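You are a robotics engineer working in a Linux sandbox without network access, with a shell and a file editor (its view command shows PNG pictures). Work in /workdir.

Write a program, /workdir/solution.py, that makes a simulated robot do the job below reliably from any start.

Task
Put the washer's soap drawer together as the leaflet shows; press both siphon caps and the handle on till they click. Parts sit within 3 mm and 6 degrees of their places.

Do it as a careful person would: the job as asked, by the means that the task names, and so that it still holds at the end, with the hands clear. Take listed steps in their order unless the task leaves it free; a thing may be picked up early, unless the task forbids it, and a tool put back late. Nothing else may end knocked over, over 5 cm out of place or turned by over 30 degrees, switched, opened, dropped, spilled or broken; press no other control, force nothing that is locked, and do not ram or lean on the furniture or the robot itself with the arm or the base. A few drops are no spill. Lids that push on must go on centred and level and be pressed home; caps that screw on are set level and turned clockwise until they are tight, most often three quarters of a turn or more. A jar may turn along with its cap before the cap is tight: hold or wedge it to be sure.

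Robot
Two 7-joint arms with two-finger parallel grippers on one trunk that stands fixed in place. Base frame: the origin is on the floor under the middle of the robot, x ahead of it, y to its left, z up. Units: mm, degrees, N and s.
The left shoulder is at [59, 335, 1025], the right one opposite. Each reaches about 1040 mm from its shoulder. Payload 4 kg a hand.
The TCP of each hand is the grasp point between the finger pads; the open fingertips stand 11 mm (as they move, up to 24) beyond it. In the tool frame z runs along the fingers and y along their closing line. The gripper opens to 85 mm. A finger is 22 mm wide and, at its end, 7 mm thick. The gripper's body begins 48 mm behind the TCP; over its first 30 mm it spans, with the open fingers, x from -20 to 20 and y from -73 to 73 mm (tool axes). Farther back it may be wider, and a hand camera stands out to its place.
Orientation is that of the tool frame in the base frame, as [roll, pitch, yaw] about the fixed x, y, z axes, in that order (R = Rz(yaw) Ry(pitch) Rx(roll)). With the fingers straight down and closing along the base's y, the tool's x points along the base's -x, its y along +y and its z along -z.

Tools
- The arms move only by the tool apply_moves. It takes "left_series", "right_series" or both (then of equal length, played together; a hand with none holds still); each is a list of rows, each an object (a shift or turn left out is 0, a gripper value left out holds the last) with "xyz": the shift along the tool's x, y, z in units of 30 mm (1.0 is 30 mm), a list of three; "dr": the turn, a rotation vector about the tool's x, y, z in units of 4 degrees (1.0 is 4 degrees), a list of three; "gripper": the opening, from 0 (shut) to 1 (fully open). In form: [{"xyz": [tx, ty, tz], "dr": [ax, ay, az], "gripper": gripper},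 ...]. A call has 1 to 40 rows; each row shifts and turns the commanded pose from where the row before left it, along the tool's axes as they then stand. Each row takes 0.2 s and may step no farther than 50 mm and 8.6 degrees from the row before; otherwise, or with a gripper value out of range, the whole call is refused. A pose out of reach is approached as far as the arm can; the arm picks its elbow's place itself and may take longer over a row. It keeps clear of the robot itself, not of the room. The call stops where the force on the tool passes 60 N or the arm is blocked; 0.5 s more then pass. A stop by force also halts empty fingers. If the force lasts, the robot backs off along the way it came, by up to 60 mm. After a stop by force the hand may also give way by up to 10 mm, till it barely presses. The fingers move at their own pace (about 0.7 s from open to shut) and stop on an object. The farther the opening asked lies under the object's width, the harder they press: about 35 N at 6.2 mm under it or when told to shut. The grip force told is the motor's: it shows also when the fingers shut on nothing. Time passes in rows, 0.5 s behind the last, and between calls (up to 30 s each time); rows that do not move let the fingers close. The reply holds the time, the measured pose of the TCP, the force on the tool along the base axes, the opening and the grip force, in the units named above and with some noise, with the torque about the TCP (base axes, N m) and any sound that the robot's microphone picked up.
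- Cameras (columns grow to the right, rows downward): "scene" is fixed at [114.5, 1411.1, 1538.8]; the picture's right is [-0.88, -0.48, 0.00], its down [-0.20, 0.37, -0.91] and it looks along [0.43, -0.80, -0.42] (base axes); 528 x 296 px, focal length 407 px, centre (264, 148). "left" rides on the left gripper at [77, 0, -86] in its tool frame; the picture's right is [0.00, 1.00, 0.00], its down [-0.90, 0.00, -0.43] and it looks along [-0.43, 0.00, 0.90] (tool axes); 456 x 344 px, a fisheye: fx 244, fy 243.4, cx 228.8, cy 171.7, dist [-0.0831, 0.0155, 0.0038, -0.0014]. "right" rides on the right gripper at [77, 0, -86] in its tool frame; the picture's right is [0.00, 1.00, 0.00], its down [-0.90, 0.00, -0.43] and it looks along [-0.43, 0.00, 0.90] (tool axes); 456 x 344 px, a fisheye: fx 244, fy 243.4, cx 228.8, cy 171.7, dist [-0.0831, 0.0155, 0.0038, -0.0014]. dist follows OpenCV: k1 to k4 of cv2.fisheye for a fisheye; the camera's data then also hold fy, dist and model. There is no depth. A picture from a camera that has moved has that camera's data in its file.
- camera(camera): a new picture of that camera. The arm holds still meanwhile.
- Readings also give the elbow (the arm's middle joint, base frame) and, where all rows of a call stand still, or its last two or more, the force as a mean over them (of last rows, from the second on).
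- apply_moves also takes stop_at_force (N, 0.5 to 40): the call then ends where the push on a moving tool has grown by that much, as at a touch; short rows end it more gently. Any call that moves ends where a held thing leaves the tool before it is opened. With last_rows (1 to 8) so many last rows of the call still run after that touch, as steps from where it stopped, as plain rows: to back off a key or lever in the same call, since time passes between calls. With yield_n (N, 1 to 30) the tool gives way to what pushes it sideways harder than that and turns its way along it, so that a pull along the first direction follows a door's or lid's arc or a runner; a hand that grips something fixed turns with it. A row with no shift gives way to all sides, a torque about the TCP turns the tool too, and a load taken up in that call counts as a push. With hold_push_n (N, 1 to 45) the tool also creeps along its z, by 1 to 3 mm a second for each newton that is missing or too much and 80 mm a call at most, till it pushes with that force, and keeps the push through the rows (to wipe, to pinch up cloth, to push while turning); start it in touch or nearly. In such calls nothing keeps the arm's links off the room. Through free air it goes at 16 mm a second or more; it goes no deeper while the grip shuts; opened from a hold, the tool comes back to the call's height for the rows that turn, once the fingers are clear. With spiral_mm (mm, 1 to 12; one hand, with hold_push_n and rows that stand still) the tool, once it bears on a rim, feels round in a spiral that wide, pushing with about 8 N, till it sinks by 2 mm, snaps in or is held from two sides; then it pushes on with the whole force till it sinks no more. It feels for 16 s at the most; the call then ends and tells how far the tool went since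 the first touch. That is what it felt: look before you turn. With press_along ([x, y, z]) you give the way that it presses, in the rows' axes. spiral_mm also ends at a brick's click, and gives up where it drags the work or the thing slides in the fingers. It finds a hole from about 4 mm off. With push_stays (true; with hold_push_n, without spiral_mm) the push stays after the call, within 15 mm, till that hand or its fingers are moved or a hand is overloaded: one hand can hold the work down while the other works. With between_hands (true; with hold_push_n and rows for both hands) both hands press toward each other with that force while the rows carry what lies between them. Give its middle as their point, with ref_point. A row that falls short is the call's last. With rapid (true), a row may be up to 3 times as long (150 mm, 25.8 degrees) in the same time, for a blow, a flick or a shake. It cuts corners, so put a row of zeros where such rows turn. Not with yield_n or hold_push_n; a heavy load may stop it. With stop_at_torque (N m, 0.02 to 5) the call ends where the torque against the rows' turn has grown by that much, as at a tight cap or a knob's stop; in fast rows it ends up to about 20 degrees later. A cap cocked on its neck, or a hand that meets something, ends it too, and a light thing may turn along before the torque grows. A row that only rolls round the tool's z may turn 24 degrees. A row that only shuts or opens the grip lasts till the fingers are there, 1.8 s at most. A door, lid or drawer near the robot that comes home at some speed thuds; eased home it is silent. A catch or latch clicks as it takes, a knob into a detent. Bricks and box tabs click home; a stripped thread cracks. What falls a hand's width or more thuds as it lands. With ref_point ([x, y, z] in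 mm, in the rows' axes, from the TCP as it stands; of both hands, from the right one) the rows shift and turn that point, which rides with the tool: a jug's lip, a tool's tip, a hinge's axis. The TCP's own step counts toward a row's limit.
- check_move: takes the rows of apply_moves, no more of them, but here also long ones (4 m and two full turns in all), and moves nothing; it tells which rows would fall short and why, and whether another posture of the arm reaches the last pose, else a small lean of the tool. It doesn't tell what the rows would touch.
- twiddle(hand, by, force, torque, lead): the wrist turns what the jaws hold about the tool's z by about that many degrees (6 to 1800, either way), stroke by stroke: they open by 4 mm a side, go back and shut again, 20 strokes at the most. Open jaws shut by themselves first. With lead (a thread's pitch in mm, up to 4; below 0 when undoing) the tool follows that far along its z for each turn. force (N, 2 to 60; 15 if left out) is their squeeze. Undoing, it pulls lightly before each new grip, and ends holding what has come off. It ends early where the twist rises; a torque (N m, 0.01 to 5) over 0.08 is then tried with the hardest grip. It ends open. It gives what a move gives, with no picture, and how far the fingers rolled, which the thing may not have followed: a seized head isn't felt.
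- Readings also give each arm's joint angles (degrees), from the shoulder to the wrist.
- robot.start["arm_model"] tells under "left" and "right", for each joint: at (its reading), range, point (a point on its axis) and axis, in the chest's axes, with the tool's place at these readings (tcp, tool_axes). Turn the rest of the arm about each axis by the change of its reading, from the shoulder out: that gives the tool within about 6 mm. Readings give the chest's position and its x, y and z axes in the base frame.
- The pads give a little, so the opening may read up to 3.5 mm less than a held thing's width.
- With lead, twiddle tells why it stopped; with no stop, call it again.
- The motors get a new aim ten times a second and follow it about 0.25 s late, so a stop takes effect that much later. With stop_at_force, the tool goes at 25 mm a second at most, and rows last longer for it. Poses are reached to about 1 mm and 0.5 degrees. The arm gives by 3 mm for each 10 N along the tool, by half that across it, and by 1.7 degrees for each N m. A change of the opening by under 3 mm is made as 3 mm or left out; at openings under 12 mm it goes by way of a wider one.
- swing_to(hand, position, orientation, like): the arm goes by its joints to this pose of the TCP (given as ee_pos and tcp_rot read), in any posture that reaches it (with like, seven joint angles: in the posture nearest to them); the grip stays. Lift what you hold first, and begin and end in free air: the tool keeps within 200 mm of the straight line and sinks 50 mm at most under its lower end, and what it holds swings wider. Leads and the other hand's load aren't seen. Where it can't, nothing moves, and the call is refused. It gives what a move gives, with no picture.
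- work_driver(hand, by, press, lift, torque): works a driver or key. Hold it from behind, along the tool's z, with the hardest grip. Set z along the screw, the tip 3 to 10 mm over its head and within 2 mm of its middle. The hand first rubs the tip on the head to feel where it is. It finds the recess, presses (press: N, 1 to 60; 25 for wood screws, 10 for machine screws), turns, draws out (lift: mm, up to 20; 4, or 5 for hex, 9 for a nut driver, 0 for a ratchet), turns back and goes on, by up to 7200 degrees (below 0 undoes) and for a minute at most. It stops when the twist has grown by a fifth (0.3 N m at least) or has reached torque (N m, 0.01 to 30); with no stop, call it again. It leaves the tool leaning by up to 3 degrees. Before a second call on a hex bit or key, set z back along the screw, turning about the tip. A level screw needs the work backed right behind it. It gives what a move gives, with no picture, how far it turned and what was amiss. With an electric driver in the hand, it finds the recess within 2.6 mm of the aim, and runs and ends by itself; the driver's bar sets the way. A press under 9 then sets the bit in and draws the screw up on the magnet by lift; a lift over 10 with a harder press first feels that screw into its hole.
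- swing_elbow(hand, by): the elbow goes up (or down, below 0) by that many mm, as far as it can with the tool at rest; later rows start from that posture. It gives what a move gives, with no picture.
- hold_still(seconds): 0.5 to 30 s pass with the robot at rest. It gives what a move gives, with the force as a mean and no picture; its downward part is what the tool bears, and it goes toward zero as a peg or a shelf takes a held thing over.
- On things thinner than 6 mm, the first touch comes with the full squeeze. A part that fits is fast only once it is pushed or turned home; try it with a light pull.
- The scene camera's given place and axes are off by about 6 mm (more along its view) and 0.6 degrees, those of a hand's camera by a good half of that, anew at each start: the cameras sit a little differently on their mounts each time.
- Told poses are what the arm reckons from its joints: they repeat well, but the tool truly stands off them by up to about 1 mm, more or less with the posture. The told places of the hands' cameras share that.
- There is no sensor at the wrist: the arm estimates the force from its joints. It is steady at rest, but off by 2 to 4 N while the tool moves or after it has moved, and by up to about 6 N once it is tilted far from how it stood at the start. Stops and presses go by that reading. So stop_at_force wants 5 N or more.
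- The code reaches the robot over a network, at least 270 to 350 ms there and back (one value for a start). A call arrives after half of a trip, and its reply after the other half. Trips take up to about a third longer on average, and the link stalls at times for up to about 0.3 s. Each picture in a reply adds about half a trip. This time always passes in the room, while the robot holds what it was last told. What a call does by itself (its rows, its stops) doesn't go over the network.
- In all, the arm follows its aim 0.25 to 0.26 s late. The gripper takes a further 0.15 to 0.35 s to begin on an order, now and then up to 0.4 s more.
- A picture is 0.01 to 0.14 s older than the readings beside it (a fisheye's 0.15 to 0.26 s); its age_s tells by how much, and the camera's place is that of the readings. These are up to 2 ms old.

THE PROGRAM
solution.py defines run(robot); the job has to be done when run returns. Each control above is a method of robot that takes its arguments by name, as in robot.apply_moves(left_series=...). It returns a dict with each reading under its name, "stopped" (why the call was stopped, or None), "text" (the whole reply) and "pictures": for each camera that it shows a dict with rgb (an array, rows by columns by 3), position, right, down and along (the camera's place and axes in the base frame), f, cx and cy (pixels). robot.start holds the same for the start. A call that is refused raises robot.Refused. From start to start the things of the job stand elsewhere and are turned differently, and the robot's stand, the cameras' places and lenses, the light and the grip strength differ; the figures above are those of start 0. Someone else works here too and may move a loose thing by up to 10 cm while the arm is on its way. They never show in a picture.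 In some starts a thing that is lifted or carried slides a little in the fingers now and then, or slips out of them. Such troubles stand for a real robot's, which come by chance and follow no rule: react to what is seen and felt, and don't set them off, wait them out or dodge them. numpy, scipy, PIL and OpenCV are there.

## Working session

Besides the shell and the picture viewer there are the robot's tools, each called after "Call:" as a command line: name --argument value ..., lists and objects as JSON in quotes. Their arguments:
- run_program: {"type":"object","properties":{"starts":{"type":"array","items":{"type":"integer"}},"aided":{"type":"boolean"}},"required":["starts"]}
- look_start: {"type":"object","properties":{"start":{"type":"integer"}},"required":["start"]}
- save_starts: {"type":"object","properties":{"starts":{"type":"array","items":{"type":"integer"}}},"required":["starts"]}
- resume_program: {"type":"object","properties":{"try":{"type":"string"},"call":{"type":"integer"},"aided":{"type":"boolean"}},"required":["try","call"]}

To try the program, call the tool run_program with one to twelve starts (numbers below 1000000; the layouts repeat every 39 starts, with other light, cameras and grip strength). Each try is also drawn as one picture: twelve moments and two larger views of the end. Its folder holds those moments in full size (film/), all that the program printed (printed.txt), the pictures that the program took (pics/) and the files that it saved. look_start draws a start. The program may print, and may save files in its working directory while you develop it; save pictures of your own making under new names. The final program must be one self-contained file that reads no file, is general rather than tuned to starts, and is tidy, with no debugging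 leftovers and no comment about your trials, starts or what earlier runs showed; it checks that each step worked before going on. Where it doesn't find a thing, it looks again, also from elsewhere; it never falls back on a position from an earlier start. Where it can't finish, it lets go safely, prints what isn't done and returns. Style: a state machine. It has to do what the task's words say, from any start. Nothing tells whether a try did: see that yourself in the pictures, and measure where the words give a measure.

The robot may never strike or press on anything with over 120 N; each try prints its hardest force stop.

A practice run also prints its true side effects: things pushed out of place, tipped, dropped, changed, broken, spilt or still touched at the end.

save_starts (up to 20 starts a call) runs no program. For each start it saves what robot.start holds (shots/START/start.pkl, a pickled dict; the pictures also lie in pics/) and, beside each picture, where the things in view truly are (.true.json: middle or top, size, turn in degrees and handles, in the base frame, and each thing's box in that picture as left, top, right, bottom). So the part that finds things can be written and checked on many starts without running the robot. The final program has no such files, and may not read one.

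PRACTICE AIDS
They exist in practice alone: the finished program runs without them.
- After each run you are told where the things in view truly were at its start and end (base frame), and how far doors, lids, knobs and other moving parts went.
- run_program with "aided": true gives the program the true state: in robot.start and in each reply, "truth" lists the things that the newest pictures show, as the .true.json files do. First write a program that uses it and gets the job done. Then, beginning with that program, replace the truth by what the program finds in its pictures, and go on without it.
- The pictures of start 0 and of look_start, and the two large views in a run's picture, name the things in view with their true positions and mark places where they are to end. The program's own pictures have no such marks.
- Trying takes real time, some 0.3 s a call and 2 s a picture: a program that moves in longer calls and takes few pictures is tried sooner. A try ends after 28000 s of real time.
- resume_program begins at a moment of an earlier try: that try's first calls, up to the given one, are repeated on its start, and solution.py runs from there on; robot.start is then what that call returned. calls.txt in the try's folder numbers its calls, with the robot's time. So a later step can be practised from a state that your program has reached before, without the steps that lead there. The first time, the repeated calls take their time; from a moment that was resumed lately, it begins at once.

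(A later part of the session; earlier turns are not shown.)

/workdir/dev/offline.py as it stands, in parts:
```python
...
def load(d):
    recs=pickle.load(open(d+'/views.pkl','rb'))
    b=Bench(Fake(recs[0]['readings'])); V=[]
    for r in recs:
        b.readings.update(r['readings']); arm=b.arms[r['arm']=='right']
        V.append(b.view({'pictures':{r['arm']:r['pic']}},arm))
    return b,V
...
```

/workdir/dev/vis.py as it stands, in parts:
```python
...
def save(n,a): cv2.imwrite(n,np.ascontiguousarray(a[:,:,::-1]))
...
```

```bash
cd /workdir; cat src/60_bench*
```

```text
# ------------------------------------------------------------------ the work place

GAZES = unit(np.array([(across, up, 1) for across in (0, -0.35, 0.35) for up in (-0.1, -0.4)]) @ EYE[:3, :3].T)
STANCES = np.array([turn(heading(azimuth), tilt) @ turn(Z, yaw) @ turn(Y, 180)
                    for tilt in (0, 12, 24, 36, 46, 56) for azimuth in range(0, 360, 30 if tilt else 360)
                    for yaw in range(0, 360, 15)])
WIDE_BERTH = 21.0
DRAWER_TOP = (*SHELL_STANDS[:2, 3], RIM, 70, 120)
GROUND_SIZE = (TABLE.high - TABLE.low)[:2].astype(int)


@lru_cache(maxsize=60)
def tops(shape, place):
    """The squares of the ground's map that a shape at a place (as bytes) stands over, and its height there."""
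    body, eye = Body(shape, np.frombuffer(place).reshape(4, 4)), 1e6 * Z
    flat = np.clip(carry(body.pose, shape.hull)[:, :2], 0, GROUND_SIZE - 1).astype(int)
    window = tuple(slice(low, high + 1) for low, high in zip(flat.min(0), flat.max(0)))
    rays = unit(np.moveaxis(np.mgrid[window + (slice(1),)], 0, -1) - eye)[:, :, 0]
    return window, eye[2] + body.entry(eye, rays.reshape(-1, 3)).reshape(rays.shape[:2]) * rays[..., 2]


class Ground:
    """The height of all that stands on the table, for each square millimetre: what a loose part rests on."""

    def __init__(self, board, bodies):
        self.frame = board @ pose(TABLE.low * (1, 1, 0))
        heights = np.full(GROUND_SIZE, TABLE.high[2], np.float32)
        for body in bodies:
            window, top = tops(body.shape, (inverse(self.frame) @ body.pose).tobytes())
            heights[window] = np.maximum(heights[window], top)
        self.lean, self.fat = cv2.erode(heights, np.ones((4, 4))), cv2.dilate(heights, np.ones((7, 7)))

    def level(self, points):
        """Its greatest height, in the base frame, under these points."""
        squares = np.clip(np.round(carry(inverse(self.frame), points)[..., :2]).astype(int), 0, GROUND_SIZE - 1)
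        return self.fat[squares[..., 0], squares[..., 1]].max() + self.frame[2, 3]

    def lifts(self, shape, poses):
        """How far each pose of a shape would have to rise to rest on it, at the least and at the most."""
        local, points = inverse(self.frame) @ poses, np.vstack([shape.creases[0][::3], shape.skin[0][::17]])
        points = points @ local[:, :3, :3].transpose(0, 2, 1) + local[:, None, :3, 3]
        x, y = np.clip(np.round(points[..., :2]).astype(int), 0, GROUND_SIZE - 1).transpose(2, 0, 1)
        return [(heights[x, y] - points[..., 2]).max(1) for heights in (self.lean, self.fat)]

    def misfit(self, shape, poses):
        """How far each pose is sunk into it (above 0) or floats over it (below 0)."""
        return np.clip(0, *self.lifts(shape, poses))

    def settle(self, shape, poses):
        poses = np.array(poses)
        poses[:, 2, 3] += self.lifts(shape, poses)[0]
        return poses


def cheapest_first(choices, surcharge, most):
    """Yields choices, given as (cost, ...), by their whole cost.  The surcharge, which is None for
    a choice that will not do, is slow to work out; that is done for the likeliest few only."""
    priced = []
    for index in np.argsort([choice[0] for choice in choices]):
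        cost, *choice = choices[index]
        while priced and priced[0][0] <= cost:
            yield choices[heapq.heappop(priced)[1]][1:]
        extra = surcharge(*choice)
        if extra is not None:
            heapq.heappush(priced, (cost + extra, index))
            most -= 1
        if most == 0:
            break
    yield from (choices[index][1:] for _, index in sorted(priced))


class Bench:
    """What is known of the work place, and how the hands get about in it."""

    def __init__(self, robot):
        self.robot, self.readings = robot, dict(robot.start)
        self.arms = [Arm(robot, name, self.readings) for name in ("left", "right")]
        self.board, self.table, self.racks = Body(BOARD, None), Body(TABLE, None), Body(RACKS, None, "black")
        self.shell, self.leaflet = Body(SHELL, None, "grey"), Body(LEAFLET, None, "any")
        self.surrounds, self.parts = Body(SURROUNDS, None), kit(self.shell)
        self.unrest, self.random = 0, np.random.default_rng(0)

    def lay_out(self, board):
        self.board.pose = self.table.pose = self.racks.pose = self.surrounds.pose = board

    def on_board(self, x, y, z=0.0):
        return carry(self.board.pose, (x, y, z))

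    def inland(self, points):
        """How far points are from the edges of the table; below 0 they are beyond them."""
        local = carry(inverse(self.table.pose), points)[..., :2]
        return np.minimum(local - TABLE.low[:2], TABLE.high[:2] - local).min(-1)

    def things(self, *but):
        """Everything whose place is known, but for these."""
        bodies = [self.board, self.table, self.racks, self.shell, self.leaflet] + self.parts
        return [body for body in bodies if body.pose is not None and body not in but]

    def loose(self, *but):
        return [part for part in self.parts if not part.fitted and part.pose is not None and part not in but]

    def obstacles(self, *but):
        return self.things(*but) + [self.surrounds]

    def other(self, arm):
        return self.arms[arm is self.arms[0]]

    def view(self, reply, arm):
        return View(reply["pictures"][arm.name], arm, arm.tool, [arm.hand] + self.other(arm).limbs)

    def look(self, arm):
        self.readings.update(self.robot.camera(camera=arm.name))
        return self.view(self.readings, arm)

    def room(self, arm, tool, bodies, enough=WIDE_BERTH):
        """How far the hand, with what it holds or the space between its fingers, would be from these bodies."""
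        held = carry(inverse(arm.hold), arm.load.shape.hull) if arm.load else JAWS.hull
        return clearance(carry(tool, np.vstack([arm.hand.shape.hull[::3], held[::2]])), bodies, enough)

    def crowded(self, arm, tool, margin=0.0):
        """Whether an arm would come too near the other one at a tool pose."""
        other = self.other(arm)
        return (cdist(arm.bones(tool), other.bones(other.aim)).min() < 135 + margin
                or self.room(arm, tool, other.limbs, 31 + margin) < 30 + margin)

    def clear_above(self, arm, tool):
        """The lowest pose over a tool pose that gives everything a wide berth, and the room that it has."""
        poses = [shift(z=height) @ tool for height in range(0, 121, 15)]
        rooms = [self.room(arm, raised, self.obstacles(arm.load)) for raised in poses]
        return poses[np.argmax(rooms)], max(rooms)

    def detours(self, arm, start, end, chances):
        """The corners of ways between two poses: straight, over the top, and some that are drawn by lot.
        For a hand that holds a part, those that stay over the board come first."""
        ways = [[]]
        for rise, share, aside in itertools.product((0, 30, 65, 110, 170), (0, 0.6), (0 * X, -0.8 * X, 1.5 * arm.side * Y)):
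            level = max(start[2, 3], end[2, 3]) + rise
            if (rise or not aside.any()) and (chances or not share):
                ways.append([pose(aside * rise + (level - tool[2, 3]) * Z) @ righted(tool, share) for tool in (start, end)])
        for _ in range(chances):
            ways.append([pose(self.random.normal((-30, 50 * arm.side, 50), 50))
                         @ righted(tool @ shift(z=-self.random.uniform(0, 70)), self.random.random()) for tool in (start, end)])

        def overhang(corners):
            places = np.abs(carry(inverse(self.board.pose), [tool[:3, 3] for tool in corners + [start, end]]))[:, :2]
            return np.max(places - BOARD.high[:2] + 25, initial=0)

        return sorted(ways, key=overhang) if arm.load else ways

    def routes(self, arm, goal, alone, chances):
        """Clear ways from where the tool is to a pose in free air."""
        (start, first_room), (end, last_room) = self.clear_above(arm, arm.aim), self.clear_above(arm, goal)
        bodies, needed = self.obstacles(arm.load), min(first_room, last_room) - 3
        least_slack = min(arm.slack([start, end]).min(), 0) - 5
        for corners in self.detours(arm, start, end, chances):
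            poses = arm.sweep([start] + corners + [end])
            if arm.slack(poses).min() > least_slack and all(
                    self.room(arm, tool, bodies) > needed and (alone or not self.crowded(arm, tool, -15))
                    for tool in poses[::2] + poses[1::2]):
                yield blend(arm.aim, start, 15) + [start] + poses + [end] + blend(end, goal, 15)

    def go(self, arm, goal, chances=0, first=True):
        """Takes the tool to a pose in free air, if it can; if it goes first, a free hand makes way for it."""
        self.unwind(arm)
        other = self.other(arm)
        first = first and not other.load
        for poses in itertools.islice(self.routes(arm, goal, first, chances), 2 + chances // 10):
            if first and any(self.crowded(arm, tool, 40) for tool in poses[::-1]):
                self.park(other)
            if arm.can_follow(poses):
                arm.move(poses)
                return True
        return False

    def travel(self, arm, goal):
        if not self.go(arm, goal, 60):
            self.swing_away(arm)
            if not self.go(arm, goal, 60):
                raise Trouble(f"there is no clear way for the {arm.name} hand")

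    def parking_places(self, arm):
        """Where a hand may wait, the best place first; with a part in it, that is over the board."""
        spots = [self.on_board(0, 190 * arm.side, 230)] if arm.load else []
        spots.append((420, 550 * arm.side, self.board.pose[2, 3] + 280))
        return [shift(z=rise) @ pose(spot) @ turn(Z, 150 * arm.side) @ turn(Y, 180) for spot in spots for rise in (0, 90, 180)]

    def park(self, arm):
        place = self.parking_places(arm)[0]
        if apart(arm.aim, place)[0] > 20 and not self.go(arm, place, 60, False) and not self.swing_away(arm):
            raise Trouble(f"the {arm.name} hand cannot make way")

    def swing_away(self, arm):
        """Goes up high, and from there by the joints to a parking place; tells whether there was a way."""
        if arm.load and not self.other(arm).load:
            self.park(self.other(arm))
        places = self.parking_places(arm)
        arm.follow([shift(z=max(places[0][2, 3] - 20 - arm.aim[2, 3], 0)) @ arm.aim], step=20)
        return any(arm.swing(place) for place in places)

    def unwind(self, arm):
        """Brings an arm that has strayed from its usual posture back to it."""
        if arm.flipped:
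            self.swing_away(arm)
        arm.raise_elbow()

    def let_go(self, arm, gap, way_back):
        """Opens the fingers a little, draws them off what they stand round, and opens them wide above it."""
        arm.load, arm.way_back = None, way_back
        if way_back is not None:
            arm.open_round(arm.opening, gap)
            arm.move([way_back], step=12)
            arm.way_back = None
        if arm.opening < FULL_OPENING - 3:
            arm.follow([shift(z=max(self.board.pose[2, 3] + 125 - arm.aim[2, 3], 0)) @ arm.aim])
            arm.set_fingers(FULL_OPENING)

    def blocker(self, part):
        """A loose part that lies where this one has to go, or None."""
        way = np.vstack([carry(part.place @ step, part.shape.hull) for step in [np.eye(4)] + part.entry_path()])
        return next((other for other in self.loose(part) if clearance(way, [other], 5.0) < 4), None)

    def vantages(self, arms, points, wishes, leeway, distance, subject):
        """Arms and tool poses that show the points from near one of the wished-for sides, the best first."""
        busy = [body for arm in self.arms if arm.load for body in arm.limbs]
        crowd = cKDTree(np.vstack([carry(body.pose, body.shape.hull[::5]) for body in busy + [self.shell]]))
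        choices = []
        for arm, (rank, gaze), extra in itertools.product(arms, enumerate(GAZES), (0, 35, 70, 110)):
            toward = -STANCES[:, :3, :3] @ gaze
            off_wish = np.degrees(np.arccos(np.clip((toward @ unit(np.array(wishes)).T).max(1), -1, 1)))
            tools, toward, off_wish = (values[off_wish < leeway] for values in (STANCES, toward, off_wish))
            tools[:, :3, 3] = points.mean(0) + toward * (distance + extra) - tools[:, :3, :3] @ EYE[:3, 3]
            slack, twist = arm.slack(tools), arm.posture(tools).twist
            costs = (off_wish + 5 * min(rank, 2) + 0.25 * extra + 15 * (1 + tools[:, 2, 2]) + 0.5 * np.maximum(15 - slack, 0)
                     + 0.03 * arm.trespass(tools) + 0.03 * np.abs(twist - arm.posture(arm.aim).twist)
                     + 0.01 * np.linalg.norm(tools[:, :3, 3] - arm.aim[:3, 3], axis=1))
            hands = arm.hand.shape.hull[::60] @ tools[:, :3, :3].transpose(0, 2, 1) + tools[:, None, :3, 3]
            usable = ((slack > 2) & (hands[..., 2].min(1) > self.board.pose[2, 3] + 25)
                      & np.isinf(crowd.query(hands, distance_upper_bound=32)[0]).all(1))
            choices += [(cost, arm, tool) for cost, tool in zip(costs[usable], tools[usable])]

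        def hidden(arm, tool):
            if self.room(arm, tool, self.obstacles()) < WIDE_BERTH or busy and self.crowded(arm, tool):
                return None
            blinds = self.things(subject) + busy + [Body(arm.hand.shape, tool)]
            return 90 * (1 - in_sight(carry(tool, EYE[:3, 3]), points, blinds).mean())

        return cheapest_first(choices, hidden, 150)

    def look_at(self, points, wishes, distance, arms=None, subject=None):
        """A picture of the points; after setbacks it is taken from another side."""
        free = arms or [arm for arm in self.arms if not arm.load]
        wishes = carry(turn(Z, min(self.unrest, 3) * self.random.uniform(-15, 15)), wishes)
        for leeway in (35, 110):
            for arm, tool in itertools.islice(self.vantages(free, points, wishes, leeway, distance, subject), 12):
                if self.go(arm, tool):
                    return self.look(arm)
        for arm in free:
            self.swing_away(arm)
        raise Trouble("there is no place to look from")

    def patch(self, x, y, z, half_x, half_y, count=5):
        """Points spread over a level patch above the board."""
        steps = np.linspace(-1, 1, count)
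        return carry(self.board.pose, [(x + i * half_x, y + j * half_y, z) for i in steps for j in steps])

    def tour(self):
        """Pictures of the whole table; after setbacks its near and its far corners get a closer look in turn."""
        views = []
        for arm in self.arms[::-1]:
            corner = (-100 if self.unrest % 2 else 270, arm.side * 290, 0, 55, 90)
            stops = [(corner, heading(azimuth * arm.side, 65), 260) for azimuth in (90, 180) if self.unrest] + [
                ((10, arm.side * 270, 0, 120, 80), heading(-90 * arm.side, 85), 310),
                ((10, arm.side * 330, 0, 120, 50), heading(90 * arm.side, 62), 290),
                ((0, arm.side * 20, RIM, 110, 110), Z, 240),
< truncated lines 275-287 >
...ads)
        fit_edges([silhouette(view, "wood") for view in views], {self.board: play(15, (0.01, 0.01, 3))},
                  [], [self.shell], reaches=(24, 18, 12, 8, 6, 4))
        self.shell.pose = self.board.pose @ SHELL_STANDS
        fit_edges(views + pad_views, {self.shell: play(3, (0.01, 0.01, 1))}, [pads],
                  reaches=(6, 5, 4, 3, 2, 2, 1.5, 1.5), mounts=True)
        if support(views, self.shell, [])[0] < 0.62:
            raise Trouble("the drawer's shell is not plain to see")
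        self.lay_out(self.shell.pose @ inverse(SHELL_STANDS))
        for view in views:
            view.casts.clear()
        floor = self.patch(*SHELL_STANDS[:2, 3], FLOOR + 0.5, 55, 100, 12)
        for arm in self.arms:
            tones = np.vstack([sample(view.rgb, view.project(floor)[None])[0][view.sees(floor, [self.shell])]
                               for view in views if view.arm is arm])
            tint = tones[np.argsort(tones.sum(1))[:len(tones) // 3]].mean(0)
            arm.white = tint / tint.mean() * np.median(tones)

    def find_leaflet(self, views):
        """The leaflet stands somewhere along the back of the board, and about square to it."""
        def shown(sheet):
            return support(views, sheet, [self.shell])[0]

        def likeliest(places):
            return heapq.nlargest(4, [Body(SHEET_WITH_FRAME, place) for place in places], key=shown)

        sheets = likeliest(self.board.pose @ shift(x, y) @ LEAFLET_STANDS for x in (0, 5) for y in range(-140, 120, 4))
        sheets = likeliest(turn(Z, yaw, sheet.pose[:3, 3]) @ shift(x, y) @ sheet.pose for sheet in sheets[:2]
                           for x, y, yaw in itertools.product((-8, -4, 0, 4), (-9, -4, 0, 4, 9), (-2, 0, 2)))
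        for sheet in sheets:
            fit_edges(views, {sheet: play((4, 4, 0.01), (0.01, 0.01, 1.5))}, [], [self.shell], reaches=(4, 3, 3, 2, 1.5, 1.5))
        self.leaflet.pose = max(sheets, key=shown).pose

    def ground(self, *but):
        return Ground(self.board.pose, self.things(self.table, *but))

    def put_shell(self, place, was, *but):
        """Gives the shell a new place; the parts that are in it go along."""
        for part in self.parts:
            if (part.fitted or part.clicked) and part.pose is not None and part not in but:
                part.pose = place @ inverse(was) @ part.pose
        self.shell.pose = place

    def fit_shell(self, views, start, slack=play((1, 1.5, 0.5), (0.05, 0.05, 0.3)), free=()):
        """Measures the shell, with the free bodies, from a start; tells how well the pictures bear it out."""
        free = {self.shell: slack, **dict(free)}
        self.put_shell(start, self.shell.pose, *free)
        fit_edges(views, free, [], self.things(*free), reaches=(5, 4, 3, 2, 1.5, 1.5))
        self.put_shell(self.shell.pose, start, *free)
        return support(views, self.shell, self.things(self.shell))[0]

    @property
    def shell_shift(self):
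        """How the shell stands off its place in the fixture, which is open toward the front."""
        return offset(self.board.pose @ SHELL_STANDS, self.shell.pose)

    def slide_shell(self, views, axis, farthest, doubt):
        """Slides the shell along one of its axes to where its edges and its parts' are borne out best,
        if that is better by the share 'doubt' than where it stands."""
        way, slides = self.shell.pose[:3, axis], np.arange(-farthest, farthest, 0.5)
        shares = sum(support_along(views, bodies, self.things(), way, slides)
                     for bodies in ([self.shell], [part for part in self.parts if part.fitted]))
        best = np.argmax((shares + 0.1) * (1 + doubt * (np.abs(slides) <= 1)))
        self.put_shell(pose(slides[best] * way) @ self.shell.pose, self.shell.pose)

    def follow_shell(self, views):
        """Measures the shell again; it may have slid in its fixture, or together with the board."""
        before = self.shell.pose
        for view in views:
            view.drift = np.zeros(6)
        self.slide_shell(views, 0, 10, 0.25)
        self.slide_shell(views, 1, 22, 0.12)
        found = [(self.fit_shell(views, self.shell.pose), self.shell.pose)]
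        if found[0][0] < 0.7:
            found.append((self.fit_shell(views, self.shell.pose, play((3, 3, 0.3), (0.05, 0.05, 1))) - 0.06, self.shell.pose))
        self.fit_shell(views, best_of(found)[1])
        if apart(before, self.shell.pose)[0] > 3:
            x, y, _, _, _, yaw = self.shell_shift
            boards = [self.board.pose @ SHELL_STANDS @ nudge((x, along, 0, 0, 0, yaw)) @ inverse(SHELL_STANDS)
                      for along in (min(y, 0), y)]
            self.board.pose = self.racks.pose = max(
                boards, key=lambda board: support(views, Body(RACKS, board), self.things(self.racks, self.board))[0])

    def borne_out(self, part, views):
        """How well the edges in the pictures bear out a part's pose (1 at best)."""
        share, count = support(views, part, self.things(part))
        return share * min(count / 40, 1)

    def gauge(self, part, views, slack):
        """Measures a part and what it goes on in the same pictures; tells how well they bear the part out."""
        free = {part: slack} if part.base is self.shell else {part: slack, part.base: play(0.7, 0.5)}
        self.fit_shell(views, self.shell.pose, free=free)
        return self.borne_out(part, views)

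    def shows_in_place(self, part, views):
        """Whether the pictures show a part in its place; it can be no deeper than that, whatever is measured."""
        self.follow_shell(views)
        part.pose = part.place
        share = self.gauge(part, views, play(2, 3))
        part.pose = pose(np.clip(-offset(part.place, part.pose)[2], 0, 4) * part.place[:3, 2]) @ part.pose
        return share > 0.5 and part.in_place()

    def gauge_load(self, arm, views):
        """Measures how a part sits in the fingers, in which it may have slid and swung."""
        part, others, found = arm.load, self.things(arm.load), []
        slack = play((3, 0.7, 3), (1.5, 5, 1.5), arm.tool[:3, :3])
        for x, z, swing in sorted(itertools.product((0, -5, 5), (0, 5, -5, 10), (0, -8, 8, -16, 16)), key=np.linalg.norm):
            part.pose = arm.tool @ nudge((x, 0, z, 0, swing, 0)) @ inverse(arm.hold)
            fit_edges(views, {part: slack}, [], others, reaches=(5, 4, 3, 2, 1.5, 1.5))
            slid = apart(part.pose, arm.tool @ inverse(arm.hold))[1]
            found.append((self.borne_out(part, views) - 0.006 * slid, part.pose))
            if found[-1][0] > 0.72:
                break
        part.pose = best_of(found)[1]
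        if self.gauge(part, views, slack) < 0.5:
            raise Trouble(f"the {part.name} is not plain to see in the fingers")
        arm.hold = inverse(part.pose) @ arm.tool


class Search:
    """Looks for one part in some pictures."""

    def __init__(self, bench, part, views):
        self.bench, self.part, self.ground = bench, part, bench.ground(part)
        self.evidence = [view.evidence(part.colour, bench.table, bench.things(part)) for view in views]

    def watching(self, point):
        """The evidence of the pictures that were taken near a point and face it."""
        return [seen for seen in self.evidence if np.linalg.norm(seen.view.eye - point) < 450
                and seen.view.sees(point[None], [])[0]]

    def patches(self):
        """The middles of the biggest patches of the part's colour on which the pictures agree."""
        grid = np.moveaxis(np.mgrid[TABLE.low[0]:TABLE.high[0]:4, TABLE.low[1]:TABLE.high[1]:4, :1], 0, -1)[:, :, 0]
        spots, size, plans = [carry(self.bench.board.pose, grid + height * Z) for height in (2, 14, 35, 60)], self.part.shape.size, []
        for level, points in enumerate(spots):
            votes = np.array([vote(seen, points) for seen in self.evidence])
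            pro, contra = np.maximum(votes, 0).sum(0), np.maximum(-votes, 0).sum(0)
            plans.append(cv2.GaussianBlur(np.maximum(pro - 0.7 * contra, 0.15 * pro), (0, 0), size / 20) * (1 - level / 10))
        plans, spots = np.array(plans), np.array(spots)
        for _ in range(4):
            spot = spots[np.unravel_index(plans.argmax(), plans.shape)]
            if plans.max() > 0.03:
                yield spot
            plans[np.linalg.norm((spots - spot)[..., :2], axis=-1) < size / 2] = 0

    def merit(self, evidence, poses):
        """How well poses cover the part's colour, and rest low on what is under them."""
        shape = self.part.shape
        right, wrong = coverage(evidence, shape, poses)
        height = (poses @ np.r_[shape.middle, 1])[:, 2] - self.bench.board.pose[2, 3]
        return right - wrong - 0.002 * height - 0.02 * np.minimum(np.abs(self.ground.misfit(shape, poses)), 15)

    def resting(self, spot, merit):
        """The best poses near a spot in which the part lies flat."""
        shape, settle = self.part.shape, partial(self.ground.settle, self.part.shape)
        steps = [(*heading(azimuth) * shape.size / 6 * far, 0, 0, yaw) for yaw in range(0, 360, 15)
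                 for far, azimuth in [(0, 0)] + [(1, azimuth) for azimuth in range(0, 360, 60)]]
        for rest in self.part.rests:
            poses = settle(pose(spot) @ nudge(steps) @ rest @ pose(-shape.middle))
            first = poses[merit(poses).argmax()]
            for best in (first, turn(Z, 180, carry(first, shape.middle)) @ first):
                for spreads in ((shape.size / 9, shape.size / 9, 0, 0, 0, 14), (2, 2, 0, 5, 5, 3)):
                    best = climb(merit, best, spreads, shape.middle, settle=settle)
                yield best

    def leaning(self, spot, merit):
        """The best poses near a spot in which the part lies anyhow."""
        shape, random = self.part.shape, np.random.default_rng(2)
        steps = np.hstack([random.normal(size=(2000, 3)) * shape.size / 12,
                           Rotation.random(2000, random_state=2).as_rotvec(degrees=True)])
        poses = self.ground.settle(shape, pose(spot) @ nudge(steps) @ pose(-shape.middle))
        spreads = np.repeat([shape.size / 12, 14], 3)
        poses = np.array([climb(merit, start, spreads, shape.middle, 5) for start in poses[np.argsort(-merit(poses))[:8]]])
        best = poses[merit(poses).argmax()]
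        for axis, degrees in [(X, 0), (X, 180), (Y, 90), (Y, 180), (Y, 270), (Z, 180)]:
            yield climb(merit, best @ turn(axis, degrees, shape.middle), spreads / 2, shape.middle, 9)

    def guesses(self, way):
        """The six likeliest rough poses of the part, of which a patch gives three at the most."""
        found = []
        for spot in [spot for spot in self.patches() if len(self.watching(spot)) > 1]:
            merit = partial(self.merit, self.watching(spot))
            found += heapq.nlargest(3, ((merit(place[None])[0], place) for place in way(spot, merit)), key=lambda guess: guess[0])
        return [place for value, place in heapq.nlargest(6, found, key=lambda guess: guess[0]) if value > 0.03]

    def refine(self, start):
        """Fits the part from a rough pose, and tells how well the pictures bear that out (1 at best).
        A tilt of a few degrees is only believed if the part does not fit without it."""
        part = self.part
        part.pose = start
        evidence = self.watching(part.middle)
        if not evidence or self.bench.inland(part.middle) < 0:
            return 0.0
        views, others = [seen.view for seen in evidence], self.bench.things(part)
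        fit_edges(views, {part: play(3, 5)}, [], others, reaches=(5, 4, 3, 2))
        found = [self.at_rest(evidence, part.levelled())]
        if 0.2 < found[0][0] < 0.7:
            part.pose = start
            fit_edges(views, {part: play(3, 5)}, [], others, reaches=(7, 6, 5, 4, 3, 2))
            found.append(self.at_rest(evidence, part.pose))
        merit, part.pose = best_of(found)
        return merit

    def at_rest(self, evidence, start):
        """The merit and the pose of the part when it is set on what is under it and fitted closely."""
        part, views = self.part, [seen.view for seen in evidence]
        misfit = self.ground.misfit(part.shape, start[None])[0]
        part.pose = shift(z=misfit * (abs(misfit) < 6)) @ start
        fit_edges(views, {part: play((2, 2, 0.25), (1, 1, 3))}, [], self.bench.things(part), reaches=(3, 2, 1.5, 1.5))
        right, wrong = (share[0] for share in coverage(evidence, part.shape, part.pose[None]))
        agreement = np.clip((right - wrong + 0.01) / (right + wrong + 0.04) / 0.5, 0, 1)
        return self.bench.borne_out(part, views) * agreement * (1 if abs(misfit) < 6 else 0.75), part.pose

    def explained(self, start):
        """How many more edge points than by chance the part accounts for, and its pose, when it is fitted from a start."""
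        self.refine(start)
        share, count = support([seen.view for seen in self.watching(self.part.middle)], self.part, self.bench.things(self.part))
        return count * (share - 0.3), self.part.pose

    def bears_out(self):
        """Whether nothing in the pictures speaks against the part's being where it is thought to be."""
        part, views = self.part, [seen.view for seen in self.evidence]
        twin = Body(part.shape, part.pose)
        others = self.bench.things(part)
        fit_edges(views, {twin: play(1.5, 1.5)}, [], others, reaches=(4, 3, 2))
        share, count = support(views, twin, others)
        right, wrong = coverage(self.evidence, part.shape, twin.pose[None])
        return (share > 0.4 or count < 25) and wrong[0] < right[0] + 0.05

    def confirm(self):
        """Whether the part lies about as it was thought to; it is then measured."""
        before = self.part.pose
        if self.refine(before) > 0.62 and apart(before, self.part.pose)[0] < 12:
            return True
        self.part.pose = before
        return False

    def spot(self):
        """Looks for the part; its pose is None if it is not in the pictures.  Where it was and where
        it came are tried first, and less proof will do there."""
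        part, found = self.part, [(0.0, None)]
        for start in (part.pose, None if part.rack is None else self.bench.board.pose @ part.rack):
            if start is not None and best_of(found)[0] < 0.7:
                found.append((self.refine(start), part.pose))
        expected = best_of(found)
        for way in (self.resting, self.leaning):
            if best_of(found)[0] < 0.7:
                found += [(self.refine(start), part.pose) for start in self.guesses(way)]
        merit, place = best_of(found)
        part.pose = place if merit > 0.48 else expected[1] if expected[0] > 0.33 else None
        if part.pose is not None and part.pose is not expected[1] and part.lookalikes:
            part.pose = best_of([self.explained(place @ flip) for flip in (np.eye(4), *part.lookalikes)])[1]
        return part.pose is not None
```

```bash
cd /workdir; sed -n 560,700p runs/069_start415/calls.txt | awk '{printf "%s %s %s | ", $1,$2,$4}'; echo; ls runs/069_start415/pics | grep png | tr '\n' ' ' | cut -c1-6000
```

```text
560 1454.2 camera | 561 1455.4 check_move | 562 1460.1 apply_moves | 563 1460.5 camera | 564 1462.6 swing_elbow | 565 1463.1 check_move | 566 1467.8 apply_moves | 567 1468.2 camera | 568 1498.8 check_move | 569 1504.5 apply_moves | 570 1504.9 camera | 571 1505.6 check_move | 572 1509.5 apply_moves | 573 1509.9 camera | 574 1512.9 swing_elbow | 575 1515.3 swing_elbow | 576 1515.8 check_move | 577 1523.5 apply_moves | 578 1524.0 check_move | 579 1527.2 apply_moves | 580 1527.7 camera | 581 1528.5 check_move | 582 1533.8 apply_moves | 583 1534.2 camera | 584 1535.4 check_move | 585 1543.7 apply_moves | 586 1544.0 camera | 587 1545.2 check_move | 588 1550.4 apply_moves | 589 1550.8 camera | 590 1552.0 check_move | 591 1558.0 apply_moves | 592 1558.3 camera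 | 593 1559.6 check_move | 594 1563.8 apply_moves | 595 1564.2 camera | 596 1565.6 check_move | 597 1572.9 apply_moves | 598 1573.3 camera | 599 1574.1 check_move | 600 1577.7 apply_moves | 601 1578.1 camera | 602 1578.8 check_move | 603 1586.7 apply_moves | 604 1587.1 camera | 605 1588.4 check_move | 606 1593.5 apply_moves | 607 1593.8 check_move | 608 1598.9 apply_moves | 609 1599.3 camera | 610 1600.4 check_move | 611 1606.6 apply_moves | 612 1607.0 camera | 613 1608.2 check_move | 614 1617.1 apply_moves | 615 1620.0 apply_moves | 616 1620.4 camera | 617 1647.5 check_move | 618 1655.3 apply_moves | 619 1655.8 camera | 620 1656.6 check_move | 621 1665.6 apply_moves | 622 1668.1 apply_moves | 623 1668.4 camera | 624 1669.2 check_move | 625 1674.1 apply_moves | 626 1674.4 camera | 627 1675.2 check_move | 628 1682.1 apply_moves | 629 1682.5 camera | 630 1683.8 check_move | 631 1690.8 apply_moves | 632 1691.3 check_move | 633 1698.7 apply_moves | 634 1699.0 camera | 635 1700.2 check_move | 636 1705.4 apply_moves | 637 1705.9 camera | 638 1707.0 check_move | 639 1712.9 apply_moves | 640 1713.4 camera | 641 1714.2 check_move | 642 1721.6 apply_moves | 643 1722.0 camera | 644 1723.7 swing_elbow | 645 1724.2 check_move | 646 1733.2 apply_moves | 647 1735.0 apply_moves | 648 1735.4 camera | 649 1736.3 check_move | 650 1739.4 apply_moves | 651 1739.8 camera | 652 1740.7 check_move | 653 1748.6 apply_moves | 654 1749.0 camera | 655 1750.3 check_move | 656 1755.4 apply_moves | 657 1755.8 check_move | 658 1760.5 apply_moves | 659 1760.9 camera | 660 1762.2 check_move | 661 1768.1 apply_moves | 662 1768.5 camera | 663 1770.0 check_move | 664 1777.5 apply_moves | 665 1777.9 camera | 666 1808.5 check_move | 667 1815.5 apply_moves | 668 1815.9 camera | 669 1818.2 swing_elbow | 670 1818.7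 check_move | 671 1825.6 apply_moves | 672 1825.9 camera | 673 1826.8 check_move | 674 1830.1 apply_moves | 675 1830.4 camera | 676 1831.3 check_move | 677 1837.9 apply_moves | 678 1838.3 camera | 679 1839.5 check_move | 680 1844.8 apply_moves | 681 1845.2 check_move | 682 1851.4 apply_moves | 683 1851.8 camera | 684 1852.9 check_move | 685 1857.8 apply_moves | 686 1858.3 camera | 687 1859.4 check_move | 688 1868.4 apply_moves | 689 1870.1 apply_moves | 690 1870.6 camera | 691 1871.6 check_move | 692 1876.8 apply_moves | 693 1877.3 camera | 694 1878.4 check_move | 695 1886.0 apply_moves | 696 1886.4 camera | 697 1887.2 check_move | 698 1890.7 apply_moves | 699 1891.1 camera | 700 1891.8 check_move | 
000_left.png 000_right.png 000_scene.png 001_left.png 002_right.png 007_right.png 012_right.png 018_right.png 022_right.png 027_right.png 031_left.png 035_left.png 042_left.png 046_left.png 052_left.png 057_right.png 063_right.png 070_right.png 090_right.png 093_right.png 099_right.png 1003_right.png 1006_right.png 1010_right.png 1013_left.png 1016_left.png 1019_left.png 1023_left.png 1030_left.png 1034_left.png 1037_left.png 111_left.png 112_right.png 128_left.png 129_right.png 135_left.png 138_left.png 145_right.png 158_right.png 162_right.png 169_left.png 186_left.png 190_left.png 194_left.png 212_left.png 215_left.png 218_left.png 222_left.png 227_left.png 248_left.png 252_left.png 256_left.png 275_left.png 278_left.png 282_left.png 292_right.png 293_left.png 307_left.png 308_right.png 314_left.png 319_left.png 329_right.png 330_left.png 339_left.png 340_right.png 346_right.png 350_right.png 360_left.png 361_right.png 371_left.png 372_right.png 378_right.png 382_right.png 393_left.png 394_right.png 402_left.png 403_right.png 410_right.png 414_right.png 424_left.png 425_right.png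 435_left.png 436_right.png 441_right.png 445_right.png 455_left.png 456_right.png 465_left.png 466_right.png 472_left.png 476_left.png 480_left.png 490_right.png 491_left.png 499_left.png 500_right.png 506_left.png 511_left.png 520_right.png 521_left.png 529_left.png 530_right.png 536_left.png 539_left.png 543_left.png 556_left.png 559_left.png 562_left.png 569_right.png 572_right.png 575_right.png 579_right.png 582_right.png 585_right.png 589_right.png 593_right.png 596_right.png 599_left.png 602_left.png 605_left.png 608_left.png 615_left.png 618_left.png 622_left.png 626_right.png 629_right.png 636_right.png 639_right.png 642_right.png 645_right.png 648_right.png 651_left.png 654_left.png 657_left.png 661_left.png 666_left.png 669_left.png 673_left.png 676_right.png 681_right.png 684_right.png 687_right.png 692_right.png 695_right.png 698_right.png 701_left.png 706_left.png 709_left.png 712_left.png 718_left.png 721_left.png 724_left.png 727_right.png 731_right.png 734_right.png 737_right.png 743_right.png 746_right.png 750_right.png 753_left.png 756_left.png 759_left.png 762_left.png 767_left.png 770_left.png 774_left.png 778_right.png 781_right.png 786_right.png 789_right.png 792_right.png 795_right.png 799_right.png 802_left.png 806_left.png 809_left.png 812_left.png 819_left.png 822_left.png 825_left.png 828_right.png 832_right.png 838_right.png 842_right.png 845_right.png 848_right.png 853_right.png 857_left.png 860_left.png 863_left.png 866_left.png 872_left.png 875_left.png 878_left.png 881_right.png 886_right.png 889_right.png 893_right.png 897_right.png 900_right.png 905_right.png 908_left.png 911_left.png 914_left.png 917_left.png 924_left.png 927_left.png 930_left.png 934_right.png 937_right.png 943_right.png 946_right.png 950_right.png 953_right.png 956_right.png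 959_left.png 962_left.png 966_left.png 970_left.png 976_left.png 979_left.png 983_left.png 987_right.png 991_right.png 994_right.png 997_right.png 
```

```bash
cd /workdir; sed -n 490,560p runs/069_start415/calls.txt | awk '{printf "%s %s %s | ", $1,$2,$4}'; echo; python3 - <<'E'
from PIL import Image, ImageDraw
import json
names="529_left 536_left 539_left 543_left 556_left 559_left 562_left 569_right 572_right".split()
W=Image.new("RGB",(456*3,344*3))
for i,n in enumerate(names):
    im=Image.open(f"runs/069_start415/pics/{n}.png").convert("RGB")
    j=json.load(open(f"runs/069_start415/pics/{n}.json"))
    ImageDraw.Draw(im).text((5,5),n+" "+str([round(x) for x in j.get("position",[])]),fill=(255,255,0))
    W.paste(im,(456*(i%3),344*(i//3)))
W.save("tmp/a.png")
E
```

```text
490 1282.5 camera | 491 1284.8 apply_moves | 492 1286.4 apply_moves | 493 1288.6 apply_moves | 494 1290.7 apply_moves | 495 1293.0 apply_moves | 496 1293.6 check_move | 497 1299.5 apply_moves | 498 1300.9 apply_moves | 499 1303.2 apply_moves | 500 1305.8 swing_elbow | 501 1306.2 check_move | 502 1309.6 apply_moves | 503 1310.0 camera | 504 1311.4 check_move | 505 1315.1 apply_moves | 506 1315.6 camera | 507 1317.4 check_move | 508 1320.5 apply_moves | 509 1321.0 camera | 510 1321.9 check_move | 511 1329.9 apply_moves | 512 1330.3 check_move | 513 1334.8 apply_moves | 514 1336.3 apply_moves | 515 1336.7 camera | 516 1337.6 check_move | 517 1343.5 apply_moves | 518 1343.9 camera | 519 1352.9 check_move | 520 1356.0 apply_moves | 521 1356.4 camera | 522 1357.2 check_move | 523 1366.2 apply_moves | 524 1368.3 apply_moves | 525 1368.7 camera | 526 1369.5 check_move | 527 1375.2 apply_moves | 528 1375.6 camera | 529 1376.3 check_move | 530 1384.3 apply_moves | 531 1384.7 camera | 532 1386.8 swing_elbow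 | 533 1387.3 check_move | 534 1395.4 apply_moves | 535 1395.7 camera | 536 1396.8 check_move | 537 1401.8 apply_moves | 538 1402.2 camera | 539 1403.4 check_move | 540 1411.5 apply_moves | 541 1412.0 camera | 542 1412.7 check_move | 543 1416.8 apply_moves | 544 1417.2 camera | 545 1418.0 check_move | 546 1424.1 apply_moves | 547 1424.6 camera | 548 1425.4 check_move | 549 1429.3 apply_moves | 550 1429.7 camera | 551 1430.6 check_move | 552 1436.7 apply_moves | 553 1437.1 camera | 554 1439.4 swing_elbow | 555 1441.2 swing_elbow | 556 1441.7 check_move | 557 1449.5 apply_moves | 558 1450.0 check_move | 559 1453.9 apply_moves | 560 1454.2 camera | 
```

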